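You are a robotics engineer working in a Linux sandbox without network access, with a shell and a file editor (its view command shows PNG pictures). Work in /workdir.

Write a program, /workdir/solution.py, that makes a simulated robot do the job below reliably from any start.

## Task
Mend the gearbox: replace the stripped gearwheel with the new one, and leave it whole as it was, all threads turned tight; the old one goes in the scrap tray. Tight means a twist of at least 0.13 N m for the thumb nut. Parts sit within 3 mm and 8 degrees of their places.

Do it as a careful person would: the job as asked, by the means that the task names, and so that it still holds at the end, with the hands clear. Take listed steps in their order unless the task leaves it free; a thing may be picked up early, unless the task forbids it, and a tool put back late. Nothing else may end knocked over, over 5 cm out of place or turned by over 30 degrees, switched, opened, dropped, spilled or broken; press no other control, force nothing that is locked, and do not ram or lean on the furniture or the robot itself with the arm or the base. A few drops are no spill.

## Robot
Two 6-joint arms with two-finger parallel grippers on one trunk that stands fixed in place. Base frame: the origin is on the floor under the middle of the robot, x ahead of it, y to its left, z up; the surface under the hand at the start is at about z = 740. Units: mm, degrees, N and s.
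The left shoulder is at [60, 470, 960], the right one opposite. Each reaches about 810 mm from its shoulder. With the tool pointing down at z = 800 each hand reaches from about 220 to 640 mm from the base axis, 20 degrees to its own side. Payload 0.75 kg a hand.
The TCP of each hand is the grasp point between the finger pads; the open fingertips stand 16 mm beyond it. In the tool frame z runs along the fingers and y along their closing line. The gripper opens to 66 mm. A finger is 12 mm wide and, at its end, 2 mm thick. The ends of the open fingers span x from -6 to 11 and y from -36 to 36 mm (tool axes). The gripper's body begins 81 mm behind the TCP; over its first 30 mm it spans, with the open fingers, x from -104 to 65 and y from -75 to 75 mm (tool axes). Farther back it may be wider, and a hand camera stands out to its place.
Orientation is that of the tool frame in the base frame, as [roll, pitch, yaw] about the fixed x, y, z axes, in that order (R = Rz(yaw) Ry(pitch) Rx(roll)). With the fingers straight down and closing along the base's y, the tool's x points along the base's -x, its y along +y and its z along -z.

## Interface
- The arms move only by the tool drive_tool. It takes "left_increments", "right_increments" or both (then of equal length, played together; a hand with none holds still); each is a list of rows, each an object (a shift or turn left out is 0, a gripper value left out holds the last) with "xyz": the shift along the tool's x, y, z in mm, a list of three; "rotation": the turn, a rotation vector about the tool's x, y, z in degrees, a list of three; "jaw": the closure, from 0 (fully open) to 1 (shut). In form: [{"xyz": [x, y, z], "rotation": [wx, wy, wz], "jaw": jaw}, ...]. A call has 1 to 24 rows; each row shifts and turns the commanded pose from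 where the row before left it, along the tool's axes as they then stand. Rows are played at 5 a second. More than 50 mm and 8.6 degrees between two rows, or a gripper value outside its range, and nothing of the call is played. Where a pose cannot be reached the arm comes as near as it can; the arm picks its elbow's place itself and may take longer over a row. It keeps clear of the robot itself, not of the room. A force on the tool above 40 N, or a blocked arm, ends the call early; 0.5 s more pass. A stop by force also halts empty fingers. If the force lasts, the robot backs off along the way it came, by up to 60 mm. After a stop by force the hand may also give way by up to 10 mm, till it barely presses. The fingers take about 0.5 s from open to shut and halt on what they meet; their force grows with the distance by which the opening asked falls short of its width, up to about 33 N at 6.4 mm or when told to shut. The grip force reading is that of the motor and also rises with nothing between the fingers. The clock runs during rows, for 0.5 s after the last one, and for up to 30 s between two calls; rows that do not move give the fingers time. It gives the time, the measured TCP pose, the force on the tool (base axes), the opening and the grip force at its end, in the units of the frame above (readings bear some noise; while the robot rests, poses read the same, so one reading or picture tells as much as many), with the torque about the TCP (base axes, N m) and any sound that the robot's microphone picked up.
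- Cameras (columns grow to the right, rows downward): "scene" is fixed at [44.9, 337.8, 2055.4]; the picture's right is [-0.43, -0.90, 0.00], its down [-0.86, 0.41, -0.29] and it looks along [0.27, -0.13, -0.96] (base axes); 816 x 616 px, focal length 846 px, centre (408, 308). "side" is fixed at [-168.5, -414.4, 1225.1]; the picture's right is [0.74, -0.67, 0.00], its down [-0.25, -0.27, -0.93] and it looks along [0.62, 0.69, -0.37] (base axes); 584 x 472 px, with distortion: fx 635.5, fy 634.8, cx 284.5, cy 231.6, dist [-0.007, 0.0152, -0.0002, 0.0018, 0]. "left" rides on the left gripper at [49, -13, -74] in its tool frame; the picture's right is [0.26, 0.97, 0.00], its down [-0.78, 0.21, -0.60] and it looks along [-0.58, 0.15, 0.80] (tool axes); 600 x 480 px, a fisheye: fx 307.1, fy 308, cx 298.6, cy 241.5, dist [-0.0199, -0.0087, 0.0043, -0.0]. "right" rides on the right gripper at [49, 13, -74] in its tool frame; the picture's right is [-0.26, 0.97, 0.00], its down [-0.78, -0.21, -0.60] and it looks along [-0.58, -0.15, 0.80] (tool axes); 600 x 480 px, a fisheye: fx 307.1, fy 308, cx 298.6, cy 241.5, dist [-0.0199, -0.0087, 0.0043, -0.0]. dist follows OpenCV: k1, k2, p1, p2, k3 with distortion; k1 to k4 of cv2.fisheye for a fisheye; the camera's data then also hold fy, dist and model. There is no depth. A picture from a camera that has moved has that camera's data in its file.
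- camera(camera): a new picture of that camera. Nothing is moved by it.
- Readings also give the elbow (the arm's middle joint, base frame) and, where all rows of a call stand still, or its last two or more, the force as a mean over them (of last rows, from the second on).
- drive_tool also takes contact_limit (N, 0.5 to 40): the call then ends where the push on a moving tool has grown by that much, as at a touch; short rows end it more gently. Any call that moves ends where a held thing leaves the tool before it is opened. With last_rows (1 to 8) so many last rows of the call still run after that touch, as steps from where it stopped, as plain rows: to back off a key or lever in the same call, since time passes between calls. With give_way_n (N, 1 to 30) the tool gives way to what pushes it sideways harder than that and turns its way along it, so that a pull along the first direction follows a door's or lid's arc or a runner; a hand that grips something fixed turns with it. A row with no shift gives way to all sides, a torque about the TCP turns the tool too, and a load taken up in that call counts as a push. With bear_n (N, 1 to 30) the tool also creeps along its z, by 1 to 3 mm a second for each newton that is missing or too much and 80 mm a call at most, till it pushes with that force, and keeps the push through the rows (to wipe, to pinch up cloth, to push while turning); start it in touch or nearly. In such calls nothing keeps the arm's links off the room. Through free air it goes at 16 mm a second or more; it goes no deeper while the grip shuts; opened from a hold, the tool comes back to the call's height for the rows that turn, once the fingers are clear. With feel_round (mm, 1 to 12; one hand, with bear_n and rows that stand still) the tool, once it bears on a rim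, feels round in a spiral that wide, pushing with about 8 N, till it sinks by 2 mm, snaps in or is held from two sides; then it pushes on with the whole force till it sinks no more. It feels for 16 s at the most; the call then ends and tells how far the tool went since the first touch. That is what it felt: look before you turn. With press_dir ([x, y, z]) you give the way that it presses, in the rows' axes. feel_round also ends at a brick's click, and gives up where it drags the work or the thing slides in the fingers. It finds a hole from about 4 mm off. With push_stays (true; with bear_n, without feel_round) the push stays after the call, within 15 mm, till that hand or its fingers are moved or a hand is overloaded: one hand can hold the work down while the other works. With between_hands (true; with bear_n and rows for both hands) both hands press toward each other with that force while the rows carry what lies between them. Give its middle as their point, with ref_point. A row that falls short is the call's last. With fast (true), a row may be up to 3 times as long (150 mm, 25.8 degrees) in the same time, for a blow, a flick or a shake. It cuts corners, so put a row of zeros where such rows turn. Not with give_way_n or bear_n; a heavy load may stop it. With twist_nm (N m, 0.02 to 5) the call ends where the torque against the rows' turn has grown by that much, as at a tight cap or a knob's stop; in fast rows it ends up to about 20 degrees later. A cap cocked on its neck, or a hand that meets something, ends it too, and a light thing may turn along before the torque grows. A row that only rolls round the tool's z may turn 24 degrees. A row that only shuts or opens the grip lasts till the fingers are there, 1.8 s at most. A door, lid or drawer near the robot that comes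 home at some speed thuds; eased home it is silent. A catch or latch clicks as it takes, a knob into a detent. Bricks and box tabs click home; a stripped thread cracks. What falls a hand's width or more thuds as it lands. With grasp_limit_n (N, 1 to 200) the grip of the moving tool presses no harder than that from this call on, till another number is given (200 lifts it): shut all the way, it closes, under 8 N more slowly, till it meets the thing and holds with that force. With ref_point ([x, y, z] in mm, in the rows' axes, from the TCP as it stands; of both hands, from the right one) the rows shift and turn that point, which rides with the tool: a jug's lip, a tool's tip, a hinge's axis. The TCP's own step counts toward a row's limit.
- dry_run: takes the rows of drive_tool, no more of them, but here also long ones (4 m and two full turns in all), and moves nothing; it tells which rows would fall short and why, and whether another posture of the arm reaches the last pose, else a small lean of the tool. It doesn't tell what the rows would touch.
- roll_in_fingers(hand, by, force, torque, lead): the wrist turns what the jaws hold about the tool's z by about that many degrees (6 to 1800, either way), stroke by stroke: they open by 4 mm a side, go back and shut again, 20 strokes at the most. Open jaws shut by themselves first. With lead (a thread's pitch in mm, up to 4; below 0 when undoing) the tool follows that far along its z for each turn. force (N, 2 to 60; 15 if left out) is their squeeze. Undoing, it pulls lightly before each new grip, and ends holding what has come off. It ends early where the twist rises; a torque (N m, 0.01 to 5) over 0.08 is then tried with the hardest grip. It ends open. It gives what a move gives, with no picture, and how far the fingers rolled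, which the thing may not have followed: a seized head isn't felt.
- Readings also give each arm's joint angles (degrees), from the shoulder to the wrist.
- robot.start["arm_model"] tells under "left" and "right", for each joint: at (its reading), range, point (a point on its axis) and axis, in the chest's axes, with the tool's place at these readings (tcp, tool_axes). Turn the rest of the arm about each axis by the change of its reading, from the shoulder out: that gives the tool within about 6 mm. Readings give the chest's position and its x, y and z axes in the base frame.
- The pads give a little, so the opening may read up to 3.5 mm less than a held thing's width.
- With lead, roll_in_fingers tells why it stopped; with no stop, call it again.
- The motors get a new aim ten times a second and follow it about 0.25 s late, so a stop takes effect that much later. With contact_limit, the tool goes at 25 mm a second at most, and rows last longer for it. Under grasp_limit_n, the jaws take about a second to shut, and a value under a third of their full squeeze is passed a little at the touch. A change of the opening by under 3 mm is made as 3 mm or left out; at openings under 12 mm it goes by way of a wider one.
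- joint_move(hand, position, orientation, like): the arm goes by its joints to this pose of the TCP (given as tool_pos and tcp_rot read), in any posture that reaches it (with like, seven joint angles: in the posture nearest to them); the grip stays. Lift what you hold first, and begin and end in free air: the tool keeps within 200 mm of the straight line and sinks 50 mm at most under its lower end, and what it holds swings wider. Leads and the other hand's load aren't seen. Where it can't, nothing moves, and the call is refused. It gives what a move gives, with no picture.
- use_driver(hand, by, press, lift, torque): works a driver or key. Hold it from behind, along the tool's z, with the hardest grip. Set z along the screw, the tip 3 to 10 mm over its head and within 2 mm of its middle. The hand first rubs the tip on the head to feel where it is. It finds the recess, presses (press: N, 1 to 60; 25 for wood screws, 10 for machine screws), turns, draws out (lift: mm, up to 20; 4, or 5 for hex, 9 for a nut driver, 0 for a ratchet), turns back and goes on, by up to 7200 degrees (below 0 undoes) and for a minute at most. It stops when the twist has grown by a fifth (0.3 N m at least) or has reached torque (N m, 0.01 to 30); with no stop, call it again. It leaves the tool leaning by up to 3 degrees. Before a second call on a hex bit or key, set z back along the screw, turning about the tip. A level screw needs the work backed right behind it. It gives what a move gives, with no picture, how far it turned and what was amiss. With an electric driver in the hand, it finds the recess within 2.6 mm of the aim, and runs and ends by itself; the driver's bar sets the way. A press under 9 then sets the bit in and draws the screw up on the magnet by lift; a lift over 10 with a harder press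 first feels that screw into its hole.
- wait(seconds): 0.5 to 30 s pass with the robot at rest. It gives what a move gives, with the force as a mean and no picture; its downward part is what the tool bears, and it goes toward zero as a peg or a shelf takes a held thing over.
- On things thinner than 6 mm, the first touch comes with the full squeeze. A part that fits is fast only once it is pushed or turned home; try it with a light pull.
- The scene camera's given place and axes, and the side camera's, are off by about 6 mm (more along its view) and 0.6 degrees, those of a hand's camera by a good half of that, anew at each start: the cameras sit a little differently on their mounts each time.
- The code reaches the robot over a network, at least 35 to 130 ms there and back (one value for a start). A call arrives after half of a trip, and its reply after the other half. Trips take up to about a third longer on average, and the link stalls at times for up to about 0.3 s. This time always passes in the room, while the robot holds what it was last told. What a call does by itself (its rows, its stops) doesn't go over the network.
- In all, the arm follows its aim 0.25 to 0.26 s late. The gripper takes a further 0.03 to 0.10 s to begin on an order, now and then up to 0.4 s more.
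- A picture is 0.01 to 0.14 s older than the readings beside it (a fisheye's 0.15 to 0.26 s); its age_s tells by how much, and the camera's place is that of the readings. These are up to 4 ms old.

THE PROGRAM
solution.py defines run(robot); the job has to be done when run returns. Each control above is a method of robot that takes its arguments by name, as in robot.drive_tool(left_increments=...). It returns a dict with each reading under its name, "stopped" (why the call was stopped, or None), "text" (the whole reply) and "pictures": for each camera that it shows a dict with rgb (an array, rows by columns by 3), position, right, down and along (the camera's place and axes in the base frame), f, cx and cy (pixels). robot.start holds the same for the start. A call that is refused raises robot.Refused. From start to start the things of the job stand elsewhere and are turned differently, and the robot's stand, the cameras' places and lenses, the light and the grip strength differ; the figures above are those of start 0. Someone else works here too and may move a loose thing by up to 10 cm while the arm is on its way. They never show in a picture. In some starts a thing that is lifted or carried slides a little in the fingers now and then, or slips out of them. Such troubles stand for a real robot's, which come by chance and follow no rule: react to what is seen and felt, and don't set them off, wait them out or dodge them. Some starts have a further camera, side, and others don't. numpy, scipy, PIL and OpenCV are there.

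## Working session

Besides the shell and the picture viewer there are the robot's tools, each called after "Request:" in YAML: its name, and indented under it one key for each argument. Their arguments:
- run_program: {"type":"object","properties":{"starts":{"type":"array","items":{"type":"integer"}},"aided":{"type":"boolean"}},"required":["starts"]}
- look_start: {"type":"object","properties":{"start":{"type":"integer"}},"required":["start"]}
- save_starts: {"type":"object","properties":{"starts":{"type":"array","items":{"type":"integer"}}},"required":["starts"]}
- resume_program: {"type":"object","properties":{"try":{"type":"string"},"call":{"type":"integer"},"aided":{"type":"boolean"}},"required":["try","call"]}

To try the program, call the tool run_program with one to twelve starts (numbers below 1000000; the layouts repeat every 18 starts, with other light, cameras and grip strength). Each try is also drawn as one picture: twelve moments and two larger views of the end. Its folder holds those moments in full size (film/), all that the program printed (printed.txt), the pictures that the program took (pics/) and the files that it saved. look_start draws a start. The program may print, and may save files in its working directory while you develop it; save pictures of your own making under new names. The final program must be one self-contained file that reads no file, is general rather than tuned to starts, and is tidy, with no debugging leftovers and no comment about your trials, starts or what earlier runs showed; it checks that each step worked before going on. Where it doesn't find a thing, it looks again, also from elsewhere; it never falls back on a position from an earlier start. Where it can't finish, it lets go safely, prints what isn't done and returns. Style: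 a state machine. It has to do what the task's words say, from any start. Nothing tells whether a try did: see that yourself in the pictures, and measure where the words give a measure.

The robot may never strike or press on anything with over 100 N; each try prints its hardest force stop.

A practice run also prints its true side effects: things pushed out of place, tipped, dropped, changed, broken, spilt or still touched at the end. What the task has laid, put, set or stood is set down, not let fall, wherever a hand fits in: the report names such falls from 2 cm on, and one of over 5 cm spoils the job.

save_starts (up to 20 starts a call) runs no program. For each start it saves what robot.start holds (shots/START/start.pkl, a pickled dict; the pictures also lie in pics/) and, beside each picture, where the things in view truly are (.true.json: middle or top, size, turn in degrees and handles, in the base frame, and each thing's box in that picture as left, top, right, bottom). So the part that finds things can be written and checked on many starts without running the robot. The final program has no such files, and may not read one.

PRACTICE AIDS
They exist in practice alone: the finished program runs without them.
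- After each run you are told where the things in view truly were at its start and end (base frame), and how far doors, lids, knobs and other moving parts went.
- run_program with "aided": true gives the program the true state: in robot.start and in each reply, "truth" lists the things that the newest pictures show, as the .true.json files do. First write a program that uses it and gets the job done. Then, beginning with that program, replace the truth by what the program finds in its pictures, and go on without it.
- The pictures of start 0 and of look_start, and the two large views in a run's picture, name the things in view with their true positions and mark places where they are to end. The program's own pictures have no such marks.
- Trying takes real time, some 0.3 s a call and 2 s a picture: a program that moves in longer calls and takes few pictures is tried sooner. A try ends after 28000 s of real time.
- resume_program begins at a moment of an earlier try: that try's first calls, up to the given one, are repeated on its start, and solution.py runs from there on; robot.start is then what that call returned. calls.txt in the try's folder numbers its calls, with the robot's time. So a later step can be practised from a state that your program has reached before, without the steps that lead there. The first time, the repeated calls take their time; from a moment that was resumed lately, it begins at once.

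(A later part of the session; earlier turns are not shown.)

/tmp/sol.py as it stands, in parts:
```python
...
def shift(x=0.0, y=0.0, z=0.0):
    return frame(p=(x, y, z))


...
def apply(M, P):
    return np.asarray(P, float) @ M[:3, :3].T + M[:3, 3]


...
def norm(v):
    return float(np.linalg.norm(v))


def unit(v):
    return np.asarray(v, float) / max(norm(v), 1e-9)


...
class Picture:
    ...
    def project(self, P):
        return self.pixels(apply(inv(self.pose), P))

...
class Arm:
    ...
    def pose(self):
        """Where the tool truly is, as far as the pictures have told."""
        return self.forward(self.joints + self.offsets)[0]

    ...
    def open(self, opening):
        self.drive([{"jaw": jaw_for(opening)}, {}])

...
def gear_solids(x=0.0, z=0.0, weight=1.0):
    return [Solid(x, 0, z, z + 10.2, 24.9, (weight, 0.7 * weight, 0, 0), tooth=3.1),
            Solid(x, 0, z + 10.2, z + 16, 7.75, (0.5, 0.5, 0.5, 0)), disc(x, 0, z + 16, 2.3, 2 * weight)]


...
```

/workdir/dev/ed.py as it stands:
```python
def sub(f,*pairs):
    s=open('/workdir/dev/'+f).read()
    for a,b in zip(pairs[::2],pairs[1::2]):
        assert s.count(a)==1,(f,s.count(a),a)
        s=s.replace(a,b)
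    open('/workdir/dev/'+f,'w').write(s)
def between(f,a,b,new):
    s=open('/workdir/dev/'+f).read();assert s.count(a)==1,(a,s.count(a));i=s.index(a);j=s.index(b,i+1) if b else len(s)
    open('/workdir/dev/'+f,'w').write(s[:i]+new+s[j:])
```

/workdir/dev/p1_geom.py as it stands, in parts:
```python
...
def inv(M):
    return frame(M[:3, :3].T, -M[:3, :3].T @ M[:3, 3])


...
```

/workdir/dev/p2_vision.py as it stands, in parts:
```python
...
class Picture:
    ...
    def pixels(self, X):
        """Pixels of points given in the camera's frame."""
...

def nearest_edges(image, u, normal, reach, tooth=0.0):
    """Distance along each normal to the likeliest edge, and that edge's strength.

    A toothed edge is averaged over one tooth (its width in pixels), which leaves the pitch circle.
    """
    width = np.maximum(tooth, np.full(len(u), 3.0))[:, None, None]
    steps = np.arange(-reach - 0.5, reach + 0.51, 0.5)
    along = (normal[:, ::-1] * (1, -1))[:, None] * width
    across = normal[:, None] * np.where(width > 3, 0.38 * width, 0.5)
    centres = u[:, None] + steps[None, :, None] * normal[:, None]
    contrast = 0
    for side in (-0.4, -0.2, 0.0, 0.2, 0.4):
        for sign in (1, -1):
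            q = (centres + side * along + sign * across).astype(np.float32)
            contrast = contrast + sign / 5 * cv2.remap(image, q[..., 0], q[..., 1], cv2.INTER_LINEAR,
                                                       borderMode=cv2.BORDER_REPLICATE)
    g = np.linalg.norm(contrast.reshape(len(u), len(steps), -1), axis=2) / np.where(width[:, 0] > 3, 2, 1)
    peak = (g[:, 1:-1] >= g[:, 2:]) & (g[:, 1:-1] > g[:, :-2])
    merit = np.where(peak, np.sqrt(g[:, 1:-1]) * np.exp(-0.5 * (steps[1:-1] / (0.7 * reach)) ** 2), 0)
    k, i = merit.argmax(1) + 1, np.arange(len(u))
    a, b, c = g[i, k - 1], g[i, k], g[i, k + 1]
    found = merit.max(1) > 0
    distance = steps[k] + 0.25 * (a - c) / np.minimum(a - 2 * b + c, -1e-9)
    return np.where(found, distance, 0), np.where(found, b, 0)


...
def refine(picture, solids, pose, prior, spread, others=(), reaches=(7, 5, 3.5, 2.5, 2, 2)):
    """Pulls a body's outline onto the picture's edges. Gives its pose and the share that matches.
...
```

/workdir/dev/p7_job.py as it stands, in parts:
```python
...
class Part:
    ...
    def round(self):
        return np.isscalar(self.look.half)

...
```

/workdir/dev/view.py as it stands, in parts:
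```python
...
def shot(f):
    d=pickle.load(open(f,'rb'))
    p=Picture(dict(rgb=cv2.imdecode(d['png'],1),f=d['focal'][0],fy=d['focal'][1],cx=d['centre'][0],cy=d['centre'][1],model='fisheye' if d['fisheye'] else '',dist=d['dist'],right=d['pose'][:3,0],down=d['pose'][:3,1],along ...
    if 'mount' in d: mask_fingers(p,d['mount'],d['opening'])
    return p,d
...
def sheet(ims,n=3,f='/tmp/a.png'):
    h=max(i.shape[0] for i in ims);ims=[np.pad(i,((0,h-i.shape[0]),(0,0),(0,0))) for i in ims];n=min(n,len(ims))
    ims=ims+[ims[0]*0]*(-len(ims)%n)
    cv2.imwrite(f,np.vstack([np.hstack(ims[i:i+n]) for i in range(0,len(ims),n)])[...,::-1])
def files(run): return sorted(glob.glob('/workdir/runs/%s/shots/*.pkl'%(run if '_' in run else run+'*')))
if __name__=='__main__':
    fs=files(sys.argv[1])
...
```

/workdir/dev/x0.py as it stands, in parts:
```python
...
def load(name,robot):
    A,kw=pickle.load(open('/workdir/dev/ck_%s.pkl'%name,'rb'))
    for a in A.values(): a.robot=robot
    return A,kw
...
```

View /tmp/a.png

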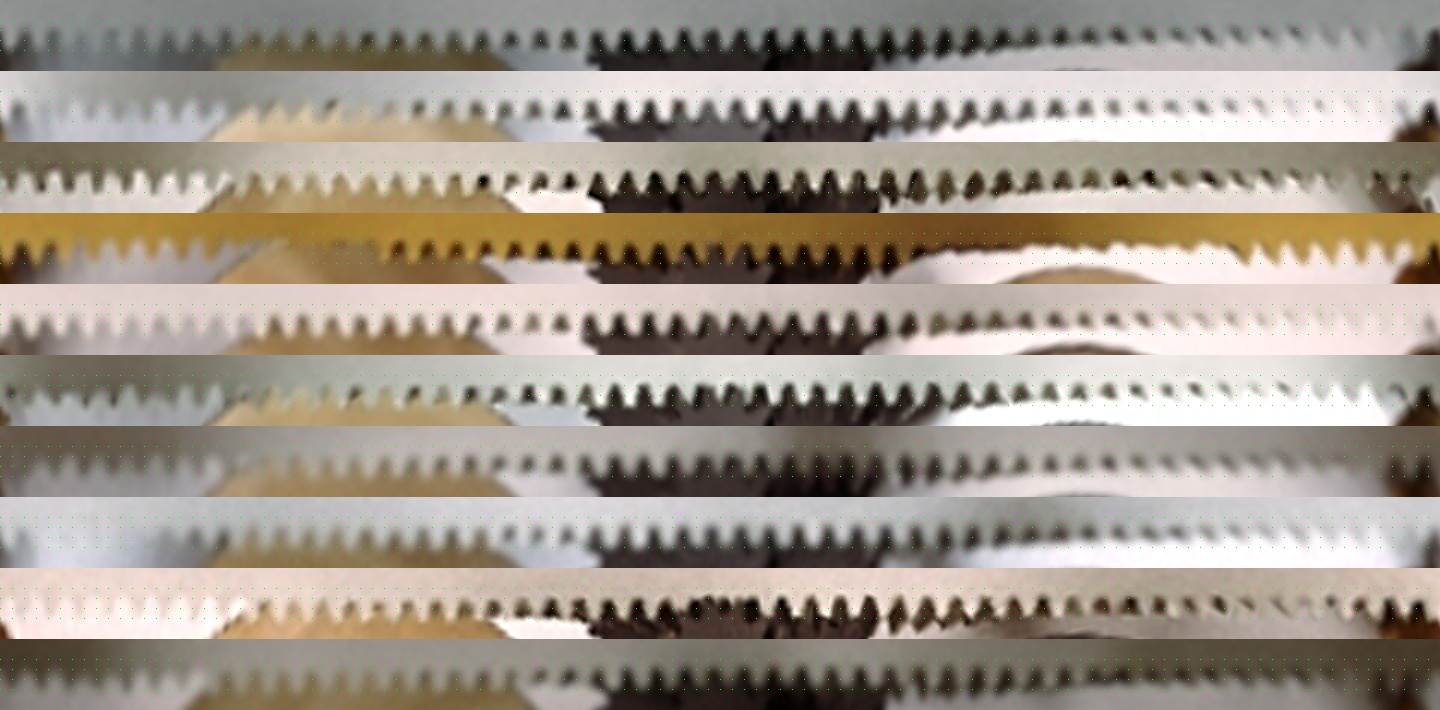

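```bash
cd /workdir/dev; cat > t26.py <<'EOF'
from view import *
ims=[]
def unwrap(p,M,label):
    a=np.radians(np.arange(0,360,.25));r=np.arange(21,28.01,.1)[:,None]
    P=np.stack([r*np.cos(a),r*np.sin(a),10.2+0*r*a],-1)
    u=p.project(apply(M,P)).astype(np.float32)
    im=cv2.remap(p.rgb,u[...,0],u[...,1],cv2.INTER_CUBIC).copy()
    for rr in (23.8,26): im[int(round((rr-21)*10)),::2]=(0,255,0)
    cv2.putText(im,label,(4,16),0,.5,(255,0,0),1);return im
if __name__=='__main__':
  for run,idx in (('032_start41',(61,64,70,99,100)),):
    fs=files(run)
    for i in idx:
        p,d=shot(fs[i-1])
        if d['tag']!='held':continue
        ims.append(unwrap(p,d['M'],'%d %s'%(i,(inv(d['pose']@inv(d['mount']))@d['M'])[:3,3].round(1))))
  for run in ('031_start23','031_start6','032_start38','032_start39','031_start29','032_start36'):
    fs=[f for f in files(run) if 'held' in f];k=0
    for f in fs:
        d=pickle.load(open(f,'rb'))
        if d['S'][0].half==24.9 and d['side']=='left' and d['M'][2,3]>820 : last=f
    p,d=shot(last);ims.append(unwrap(p,d['M'],run+' %s'%((inv(d['pose']@inv(d['mount']))@d['M'])[:3,3].round(1))))
  sheet(ims,1)
EOF
python t26.py; for f in ../runs/03[12]*/log.txt; do awk '/^== /{s=$2} /PROBE/{printf "%s%s ", (s!=p?"| " substr(s,5) " ":""), $NF; p=s} END{print ""}' $f; done
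```

```text
| GEAR -3.60 | BAR -4.98 | NUTS -3.52 -4.44 
| GEAR -3.80 | BAR -3.20 | NUTS -2.34 -3.27 -4.52 
| GEAR -2.04 -1.28 -4.72 | BAR -2.86 | NUTS -4.96 -3.12 
| GEAR -2.94 | BAR -2.99 | NUTS -5.50 0.30 -1.92 1.34 -3.39 -5.45 -4.40 -4.24 -4.19 -5.35 
| GEAR -5.28 | BAR -4.38 | NUTS -4.21 -3.91 
| GEAR -1.81 -1.58 -3.20 | BAR -5.16 | NUTS -3.76 -4.04 
| GEAR -4.50 | BAR -3.52 | NUTS -1.70 -3.77 -4.54 
| GEAR 0.24 -0.08 0.21 -3.38 | BAR 0.80 -3.78 | NUTS 0.17 -0.05 -4.17 -2.98 
| GEAR -3.05 | BAR -6.81 | NUTS -5.07 2.25 -4.90 
| GEAR -4.52 | BAR -3.89 | NUTS -4.88 -3.28 
| GEAR -5.57 | BAR -4.02 | NUTS -0.78 -4.82 -3.34 
| GEAR -3.15 | BAR -3.32 | NUTS -4.84 -3.36 
| GEAR -4.52 | BAR -3.95 | NUTS -4.59 -3.02 
| GEAR -2.67 | BAR -3.69 | NUTS -4.95 -5.17 
| GEAR -0.97 -4.27 | BAR -3.29 | NUTS -5.53 -3.50 
| GEAR -2.34 -1.19 -3.21 | BAR -3.67 | NUTS -5.36 -2.16 0.56 -3.51 
| GEAR -1.99 -0.74 -1.73 -2.71 | BAR -5.27 | NUTS 0.76 -4.12 -4.32 
| GEAR -0.69 -4.19 | BAR -4.29 | NUTS -1.05 -4.76 -2.82 
| GEAR 2.27 2.50 2.96 2.55 3.02 3.12 2.90 2.75 2.89 2.36 -4.24 | BAR -4.17 | NUTS -4.09 -4.39 
| GEAR -3.89 | BAR -4.48 | NUTS -4.60 -3.60 
```

View /tmp/a.png

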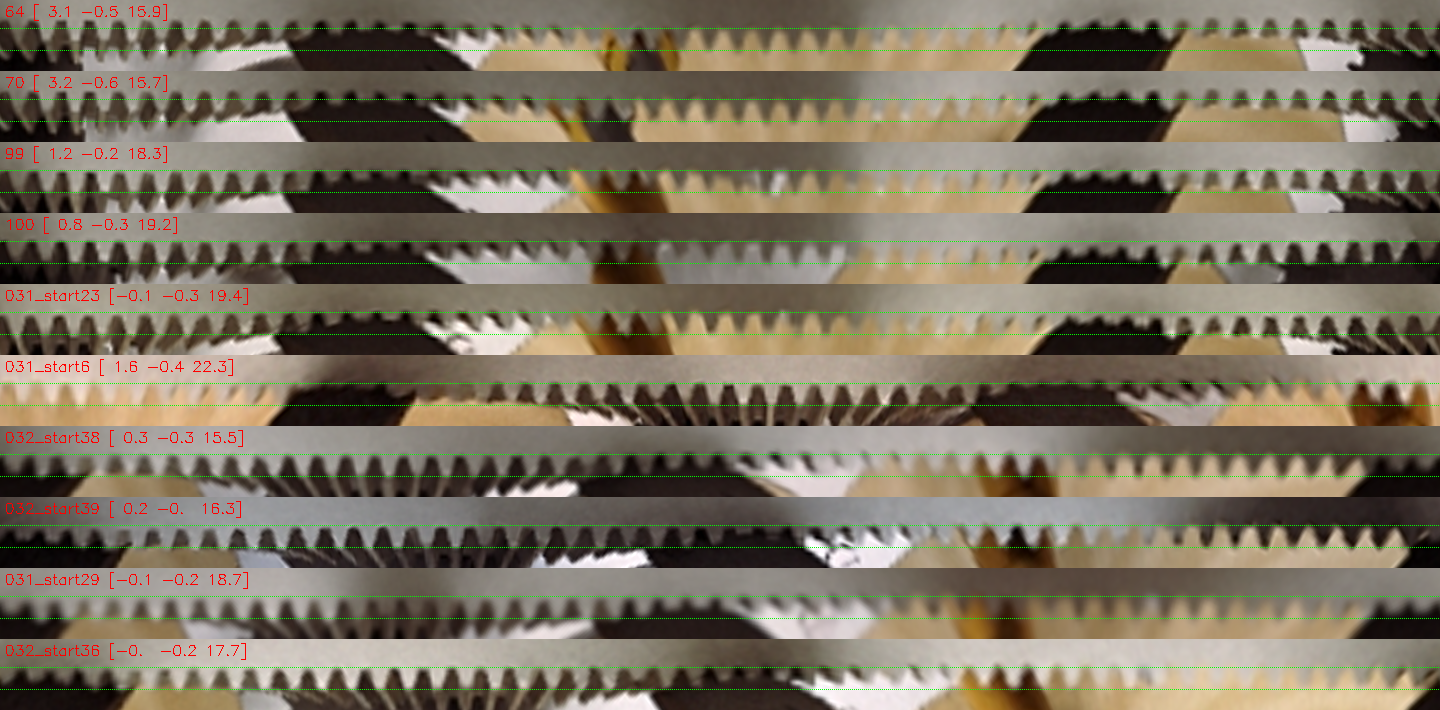

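```bash
cd /workdir/dev; cat > t27.py <<'EOF'
from view import *
import time
res=[]
for run in sorted(glob.glob('/workdir/runs/03[12]_*')):
    L=[]
    for f in files(run.split('/')[-1]):
        if 'held' not in f: continue
        d=pickle.load(open(f,'rb'))
        if d['S'][0].half==24.9 and d['side']=='left' and d['M'][2,3]>800: L.append(f)
    out=[];sp=[]
    for f in L[-4:]:
        p,d=shot(f);T=d['pose']@inv(d['mount']);ray=unit(d['M'][:3,3]-p.pose[:3,3]);r=[]
        for k in (-4,-2,0,2,4):
            g=shift(*(ray*k))@d['M'];M,s=refine(p,gear_solids(),g,g,IN_FINGERS);r.append(((M[:3,3]-d['M'][:3,3])@ray,s,(inv(T)@M)[2,3],(inv(T)@M)[1,3]))
        r=np.array(r);sp.append(np.ptp(r[:,0]));out.append(r[r[:,1].argmax()])
    out=np.array(out);res.append((max(sp),np.ptp(out[:,2]),out[:,0].mean(),out[:,1].mean()))
    if len(sys.argv)>1:print(run[14:],'spread',np.array(sp),'chg',out[:,0],'z',out[:,2],'s %.2f'%out[:,1].mean())
print(np.mean(res,0),np.max(res,0))
EOF
python t27.py; python - <<'EOF'
from ed import *
sub('p2_vision.py','''    across = normal[:, None] * np.where(width > 3, 0.38 * width, 0.5)
''','','''    for side in (-0.4, -0.2, 0.0, 0.2, 0.4):
        for sign in (1, -1):
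            q = (centres + side * along + sign * across).astype(np.float32)
            contrast = contrast + sign / 5 * cv2.remap(image, q[..., 0], q[..., 1], cv2.INTER_LINEAR,
''','''    for side, depth in zip(np.arange(-4, 5) / 9, (0.16, 0.32, 0.48) * 3):
        across = normal[:, None] * np.where(width > 3, depth * width, 0.5)
        for sign in (1, -1):
            q = (centres + side * along + sign * across).astype(np.float32)
            contrast = contrast + sign / 9 * cv2.remap(image, q[..., 0], q[..., 1], cv2.INTER_LINEAR,
''')
EOF
python t27.py v
```

```text
[2.64 1.44 0.11 0.65] [5.4  3.41 0.7  0.71]
031_start1 spread [5.23 3.26 2.87 1.46] chg [ 1.36  0.33 -0.36  1.65] z [20.92 19.62 19.26 21.89] s 0.62
031_start22 spread [4.25 4.14 3.87 3.77] chg [ 0.18 -0.75  0.04  1.32] z [17.87 16.96 17.2  18.78] s 0.65
031_start23 spread [4.76 4.84 4.89 0.6 ] chg [1.74 1.97 1.02 1.39] z [20.73 20.43 20.26 21.06] s 0.63
031_start25 spread [5.99 3.92 3.89 3.11] chg [ 1.87 -1.11 -1.2   1.34] z [19.5  16.62 16.34 19.06] s 0.56
031_start27 spread [4.65 4.25 4.58 3.19] chg [ 0.22 -2.46 -1.42  0.38] z [15.91 13.74 14.42 16.33] s 0.60
031_start29 spread [3.7  3.4  3.87 3.68] chg [0.4  1.58 1.25 1.34] z [19.08 20.12 19.73 20.21] s 0.63
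031_start30 spread [0.69 1.84 0.65 1.84] chg [ 0.64  0.55  0.73 -0.07] z [20.01 19.67 19.7  19.24] s 0.62
031_start6 spread [3.81 3.05 2.08 2.28] chg [ 0.21 -0.04 -0.33  0.64] z [22.78 22.45 22.07 24.28] s 0.64
032_start31 spread [3.83 3.33 2.92 1.93] chg [ 1.77  1.4  -2.19 -0.12] z [19.66 19.35 16.29 17.87] s 0.59
032_start32 spread [3.96 1.52 1.19 0.58] chg [-2.21 -1.38 -1.13  1.25] z [16.57 16.77 16.85 20.28] s 0.60
032_start33 spread [5.87 3.74 3.97 3.1 ] chg [-3.57  0.24 -2.31  0.96] z [15.82 18.62 16.45 19.26] s 0.61
032_start34 spread [0.66 1.49 1.6  1.71] chg [ 0.8  -0.54 -0.06 -0.73] z [19.62 18.01 18.15 17.79] s 0.61
032_start35 spread [5.31 4.64 3.46 4.27] chg [ 1.84 -1.03  0.51  2.13] z [18.87 16.05 17.24 19.33] s 0.60
032_start36 spread [4.96 3.64 3.49 2.79] chg [ 2.1   1.09 -0.55  0.56] z [19.17 18.68 17.23 18.62] s 0.61
032_start37 spread [4.39 4.8  4.31 3.57] chg [ 1.39  0.75 -1.13  0.13] z [19.03 18.66 16.9  18.38] s 0.60
032_start38 spread [3.69 4.71 3.57 3.87] chg [0.28 0.16 1.36 1.39] z [15.74 15.74 16.58 16.93] s 0.64
032_start39 spread [4.03 4.13 3.96 3.43] chg [ 0.47  0.41  0.46 -0.17] z [16.55 16.47 16.65 16.15] s 0.59
032_start40 spread [3.88 4.39 3.76 3.38] chg [0.6  0.44 1.21 1.69] z [19.33 19.36 19.71 20.29] s 0.65
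032_start41 spread [4.83 4.84 4.57 1.68] chg [ 2.18 -2.19 -1.96  1.05] z [19.95 16.6  16.75 20.12] s 0.62
032_start42 spread [1.82 1.97 0.67 3.22] chg [1.9  0.66 0.1  2.07] z [18.58 17.57 16.86 19.44] s 0.64
[4.31 2.18 0.33 0.62] [5.99 3.71 1.53 0.65]
```

```bash
cd /workdir/dev; python - <<'EOF'
from ed import *
between('p2_vision.py','def nearest_edges','    peak = (g[:, 1:-1]','''def edge_strengths(image, centres, normal, tooth):
    """The contrast across an edge at rows of places. For a toothed edge, `tooth` is its pitch in pixels.

    Coarse teeth are found by the ripple that they make along the edge, which is strongest on the pitch circle.
    """
    def sample(rows, along, across):
        shifts = (normal[rows, ::-1] * (1, -1) * along + normal[rows] * across) * np.maximum(tooth[rows, None], 3)
        q = (centres[rows] + shifts[:, None]).astype(np.float32)
        colours = cv2.remap(image, q[..., 0], q[..., 1], cv2.INTER_LINEAR, borderMode=cv2.BORDER_REPLICATE)
        return colours.reshape(*q.shape[:2], -1)

    g = np.zeros(centres.shape[:2])
    for rows, across, gain in ((tooth <= 3, 0.167, 0.2), ((tooth > 3) & (tooth <= 7), 0.38, 0.1)):
        if rows.any():
            contrast = sum(sample(rows, t, across) - sample(rows, t, -across) for t in np.arange(-2, 3) / 5)
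            g[rows] = gain * np.linalg.norm(contrast, axis=2)
    rows = tooth > 7
    if rows.any():
        ripple = sum(sample(rows, t, across) * np.exp(2j * np.pi * t)
                     for t in np.arange(-3.5, 4) / 8 for across in (-0.2, 0, 0.2))
        g[rows] = 0.15 * np.linalg.norm(ripple, axis=2)
    return g


def nearest_edges(image, u, normal, reach, tooth=0.0):
    """Distance along each normal to the likeliest edge, and that edge's strength."""
    steps = np.arange(-reach - 0.5, reach + 0.51, 0.5)
    g = edge_strengths(image, u[:, None] + steps[None, :, None] * normal[:, None], normal, tooth + np.zeros(len(u)))
''')
EOF
python t27.py v
```

```text
031_start1 spread [1.   0.88 0.74 0.65] chg [-0.67  0.46 -0.19 -0.52] z [19.32 19.75 19.34 20.14] s 0.71
031_start22 spread [2.55 1.83 1.75 1.58] chg [-1.09 -0.94 -0.65  0.44] z [16.92 16.8  16.68 18.16] s 0.73
031_start23 spread [0.45 0.36 0.36 0.43] chg [-0.45 -0.1  -0.49 -0.39] z [18.97 18.76 19.05 19.65] s 0.68
031_start25 spread [1.09 1.19 0.99 0.92] chg [-0.58 -0.77 -0.42 -0.23] z [17.53 16.88 17.03 17.75] s 0.68
031_start27 spread [2.06 1.89 1.85 1.97] chg [-0.08  0.12  0.22  0.83] z [15.71 15.73 15.71 16.75] s 0.66
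031_start29 spread [2.03 1.68 1.62 1.69] chg [-1.1  -1.   -0.66 -0.32] z [17.89 18.04 18.22 18.97] s 0.69
031_start30 spread [0.35 0.26 0.17 0.39] chg [-1.25 -1.26 -1.03 -0.17] z [18.51 18.23 18.32 19.17] s 0.71
031_start6 spread [0.55 0.36 0.38 0.31] chg [-0.35 -0.02  0.2  -0.71] z [22.36 22.49 22.5  23.21] s 0.73
032_start31 spread [0.46 0.37 0.36 0.34] chg [-0.47 -0.43 -0.22  0.16] z [17.79 17.87 17.8  18.11] s 0.65
032_start32 spread [0.51 0.84 1.07 0.35] chg [ 0.28  0.87  0.36 -0.53] z [18.53 18.54 17.98 18.81] s 0.66
032_start33 spread [1.28 1.27 1.29 1.54] chg [-0.6  -0.33 -0.02  0.  ] z [18.15 18.16 18.26 18.53] s 0.69
032_start34 spread [0.2  0.39 0.27 0.28] chg [-1.28 -0.68 -0.26  0.35] z [18.05 17.96 18.   18.63] s 0.70
032_start35 spread [1.   1.65 1.34 1.26] chg [0.22 0.41 0.65 0.6 ] z [17.57 17.21 17.36 18.12] s 0.68
032_start36 spread [1.31 1.11 1.13 1.25] chg [-0.07  0.01 -0.17  0.09] z [17.46 17.86 17.62 18.28] s 0.71
032_start37 spread [1.44 1.5  1.57 1.48] chg [-0.51 -0.36  0.21  0.46] z [17.53 17.8  18.01 18.65] s 0.69
032_start38 spread [2.14 2.04 1.83 1.72] chg [-0.61 -0.17 -0.07  0.39] z [15.07 15.51 15.53 16.24] s 0.73
032_start39 spread [1.02 1.06 1.04 0.92] chg [-0.75 -0.17 -1.03 -0.06] z [15.59 16.05 15.49 16.28] s 0.70
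032_start40 spread [1.36 1.32 1.51 1.12] chg [-0.28 -0.71  0.03  0.58] z [18.61 18.44 18.75 19.45] s 0.73
032_start41 spread [0.61 0.52 0.44 0.38] chg [ 0.58  0.12  0.24 -0.3 ] z [18.59 18.45 18.52 18.92] s 0.69
032_start42 spread [0.5  0.49 0.56 0.31] chg [-0.45 -0.69 -0.61 -0.1 ] z [16.72 16.56 16.33 17.65] s 0.71
[ 1.2   0.89 -0.23  0.7 ] [2.55 1.48 0.47 0.73]
```

```bash
cd /workdir; ls; ls dev; wc -l dev/p*.py
```

```text
dev
pics
runs
shots
solution.py
start0
P.pkl
__pycache__
build.py
cal.py
cal2.py
ck_bar.pkl
ck_gear.pkl
ck_gearon.pkl
ck_n0.pkl
ck_n1.pkl
ck_new.pkl
ck_nuton.pkl
ck_pin.pkl
ck_u6.pkl
ck_u9.pkl
dev.py
devlog.py
ed.py
fing.pkl
k0.py
old
p1_geom.py
p2_vision.py
p3_arm.py
p4_parts.py
p5_find.py
p6_hand.py
p7_job.py
p8_states.py
stub.py
summ.py
t1.py
t10.py
t11.py
t12.py
t13.py
t14.py
t15.py
t16.py
t17.py
t18.py
t19.py
t2.py
t20.py
t21.py
t22.py
t23.py
t24.py
t25.py
t26.py
t27.py
t3.py
t4.py
t5.py
t6.py
t7.py
t8.py
t9.py
v0.py
v1.py
view.py
x0.py
   89 dev/p1_geom.py
  326 dev/p2_vision.py
  281 dev/p3_arm.py
   50 dev/p4_parts.py
  105 dev/p5_find.py
   49 dev/p6_hand.py
  532 dev/p7_job.py
  363 dev/p8_states.py
 1795 total
```

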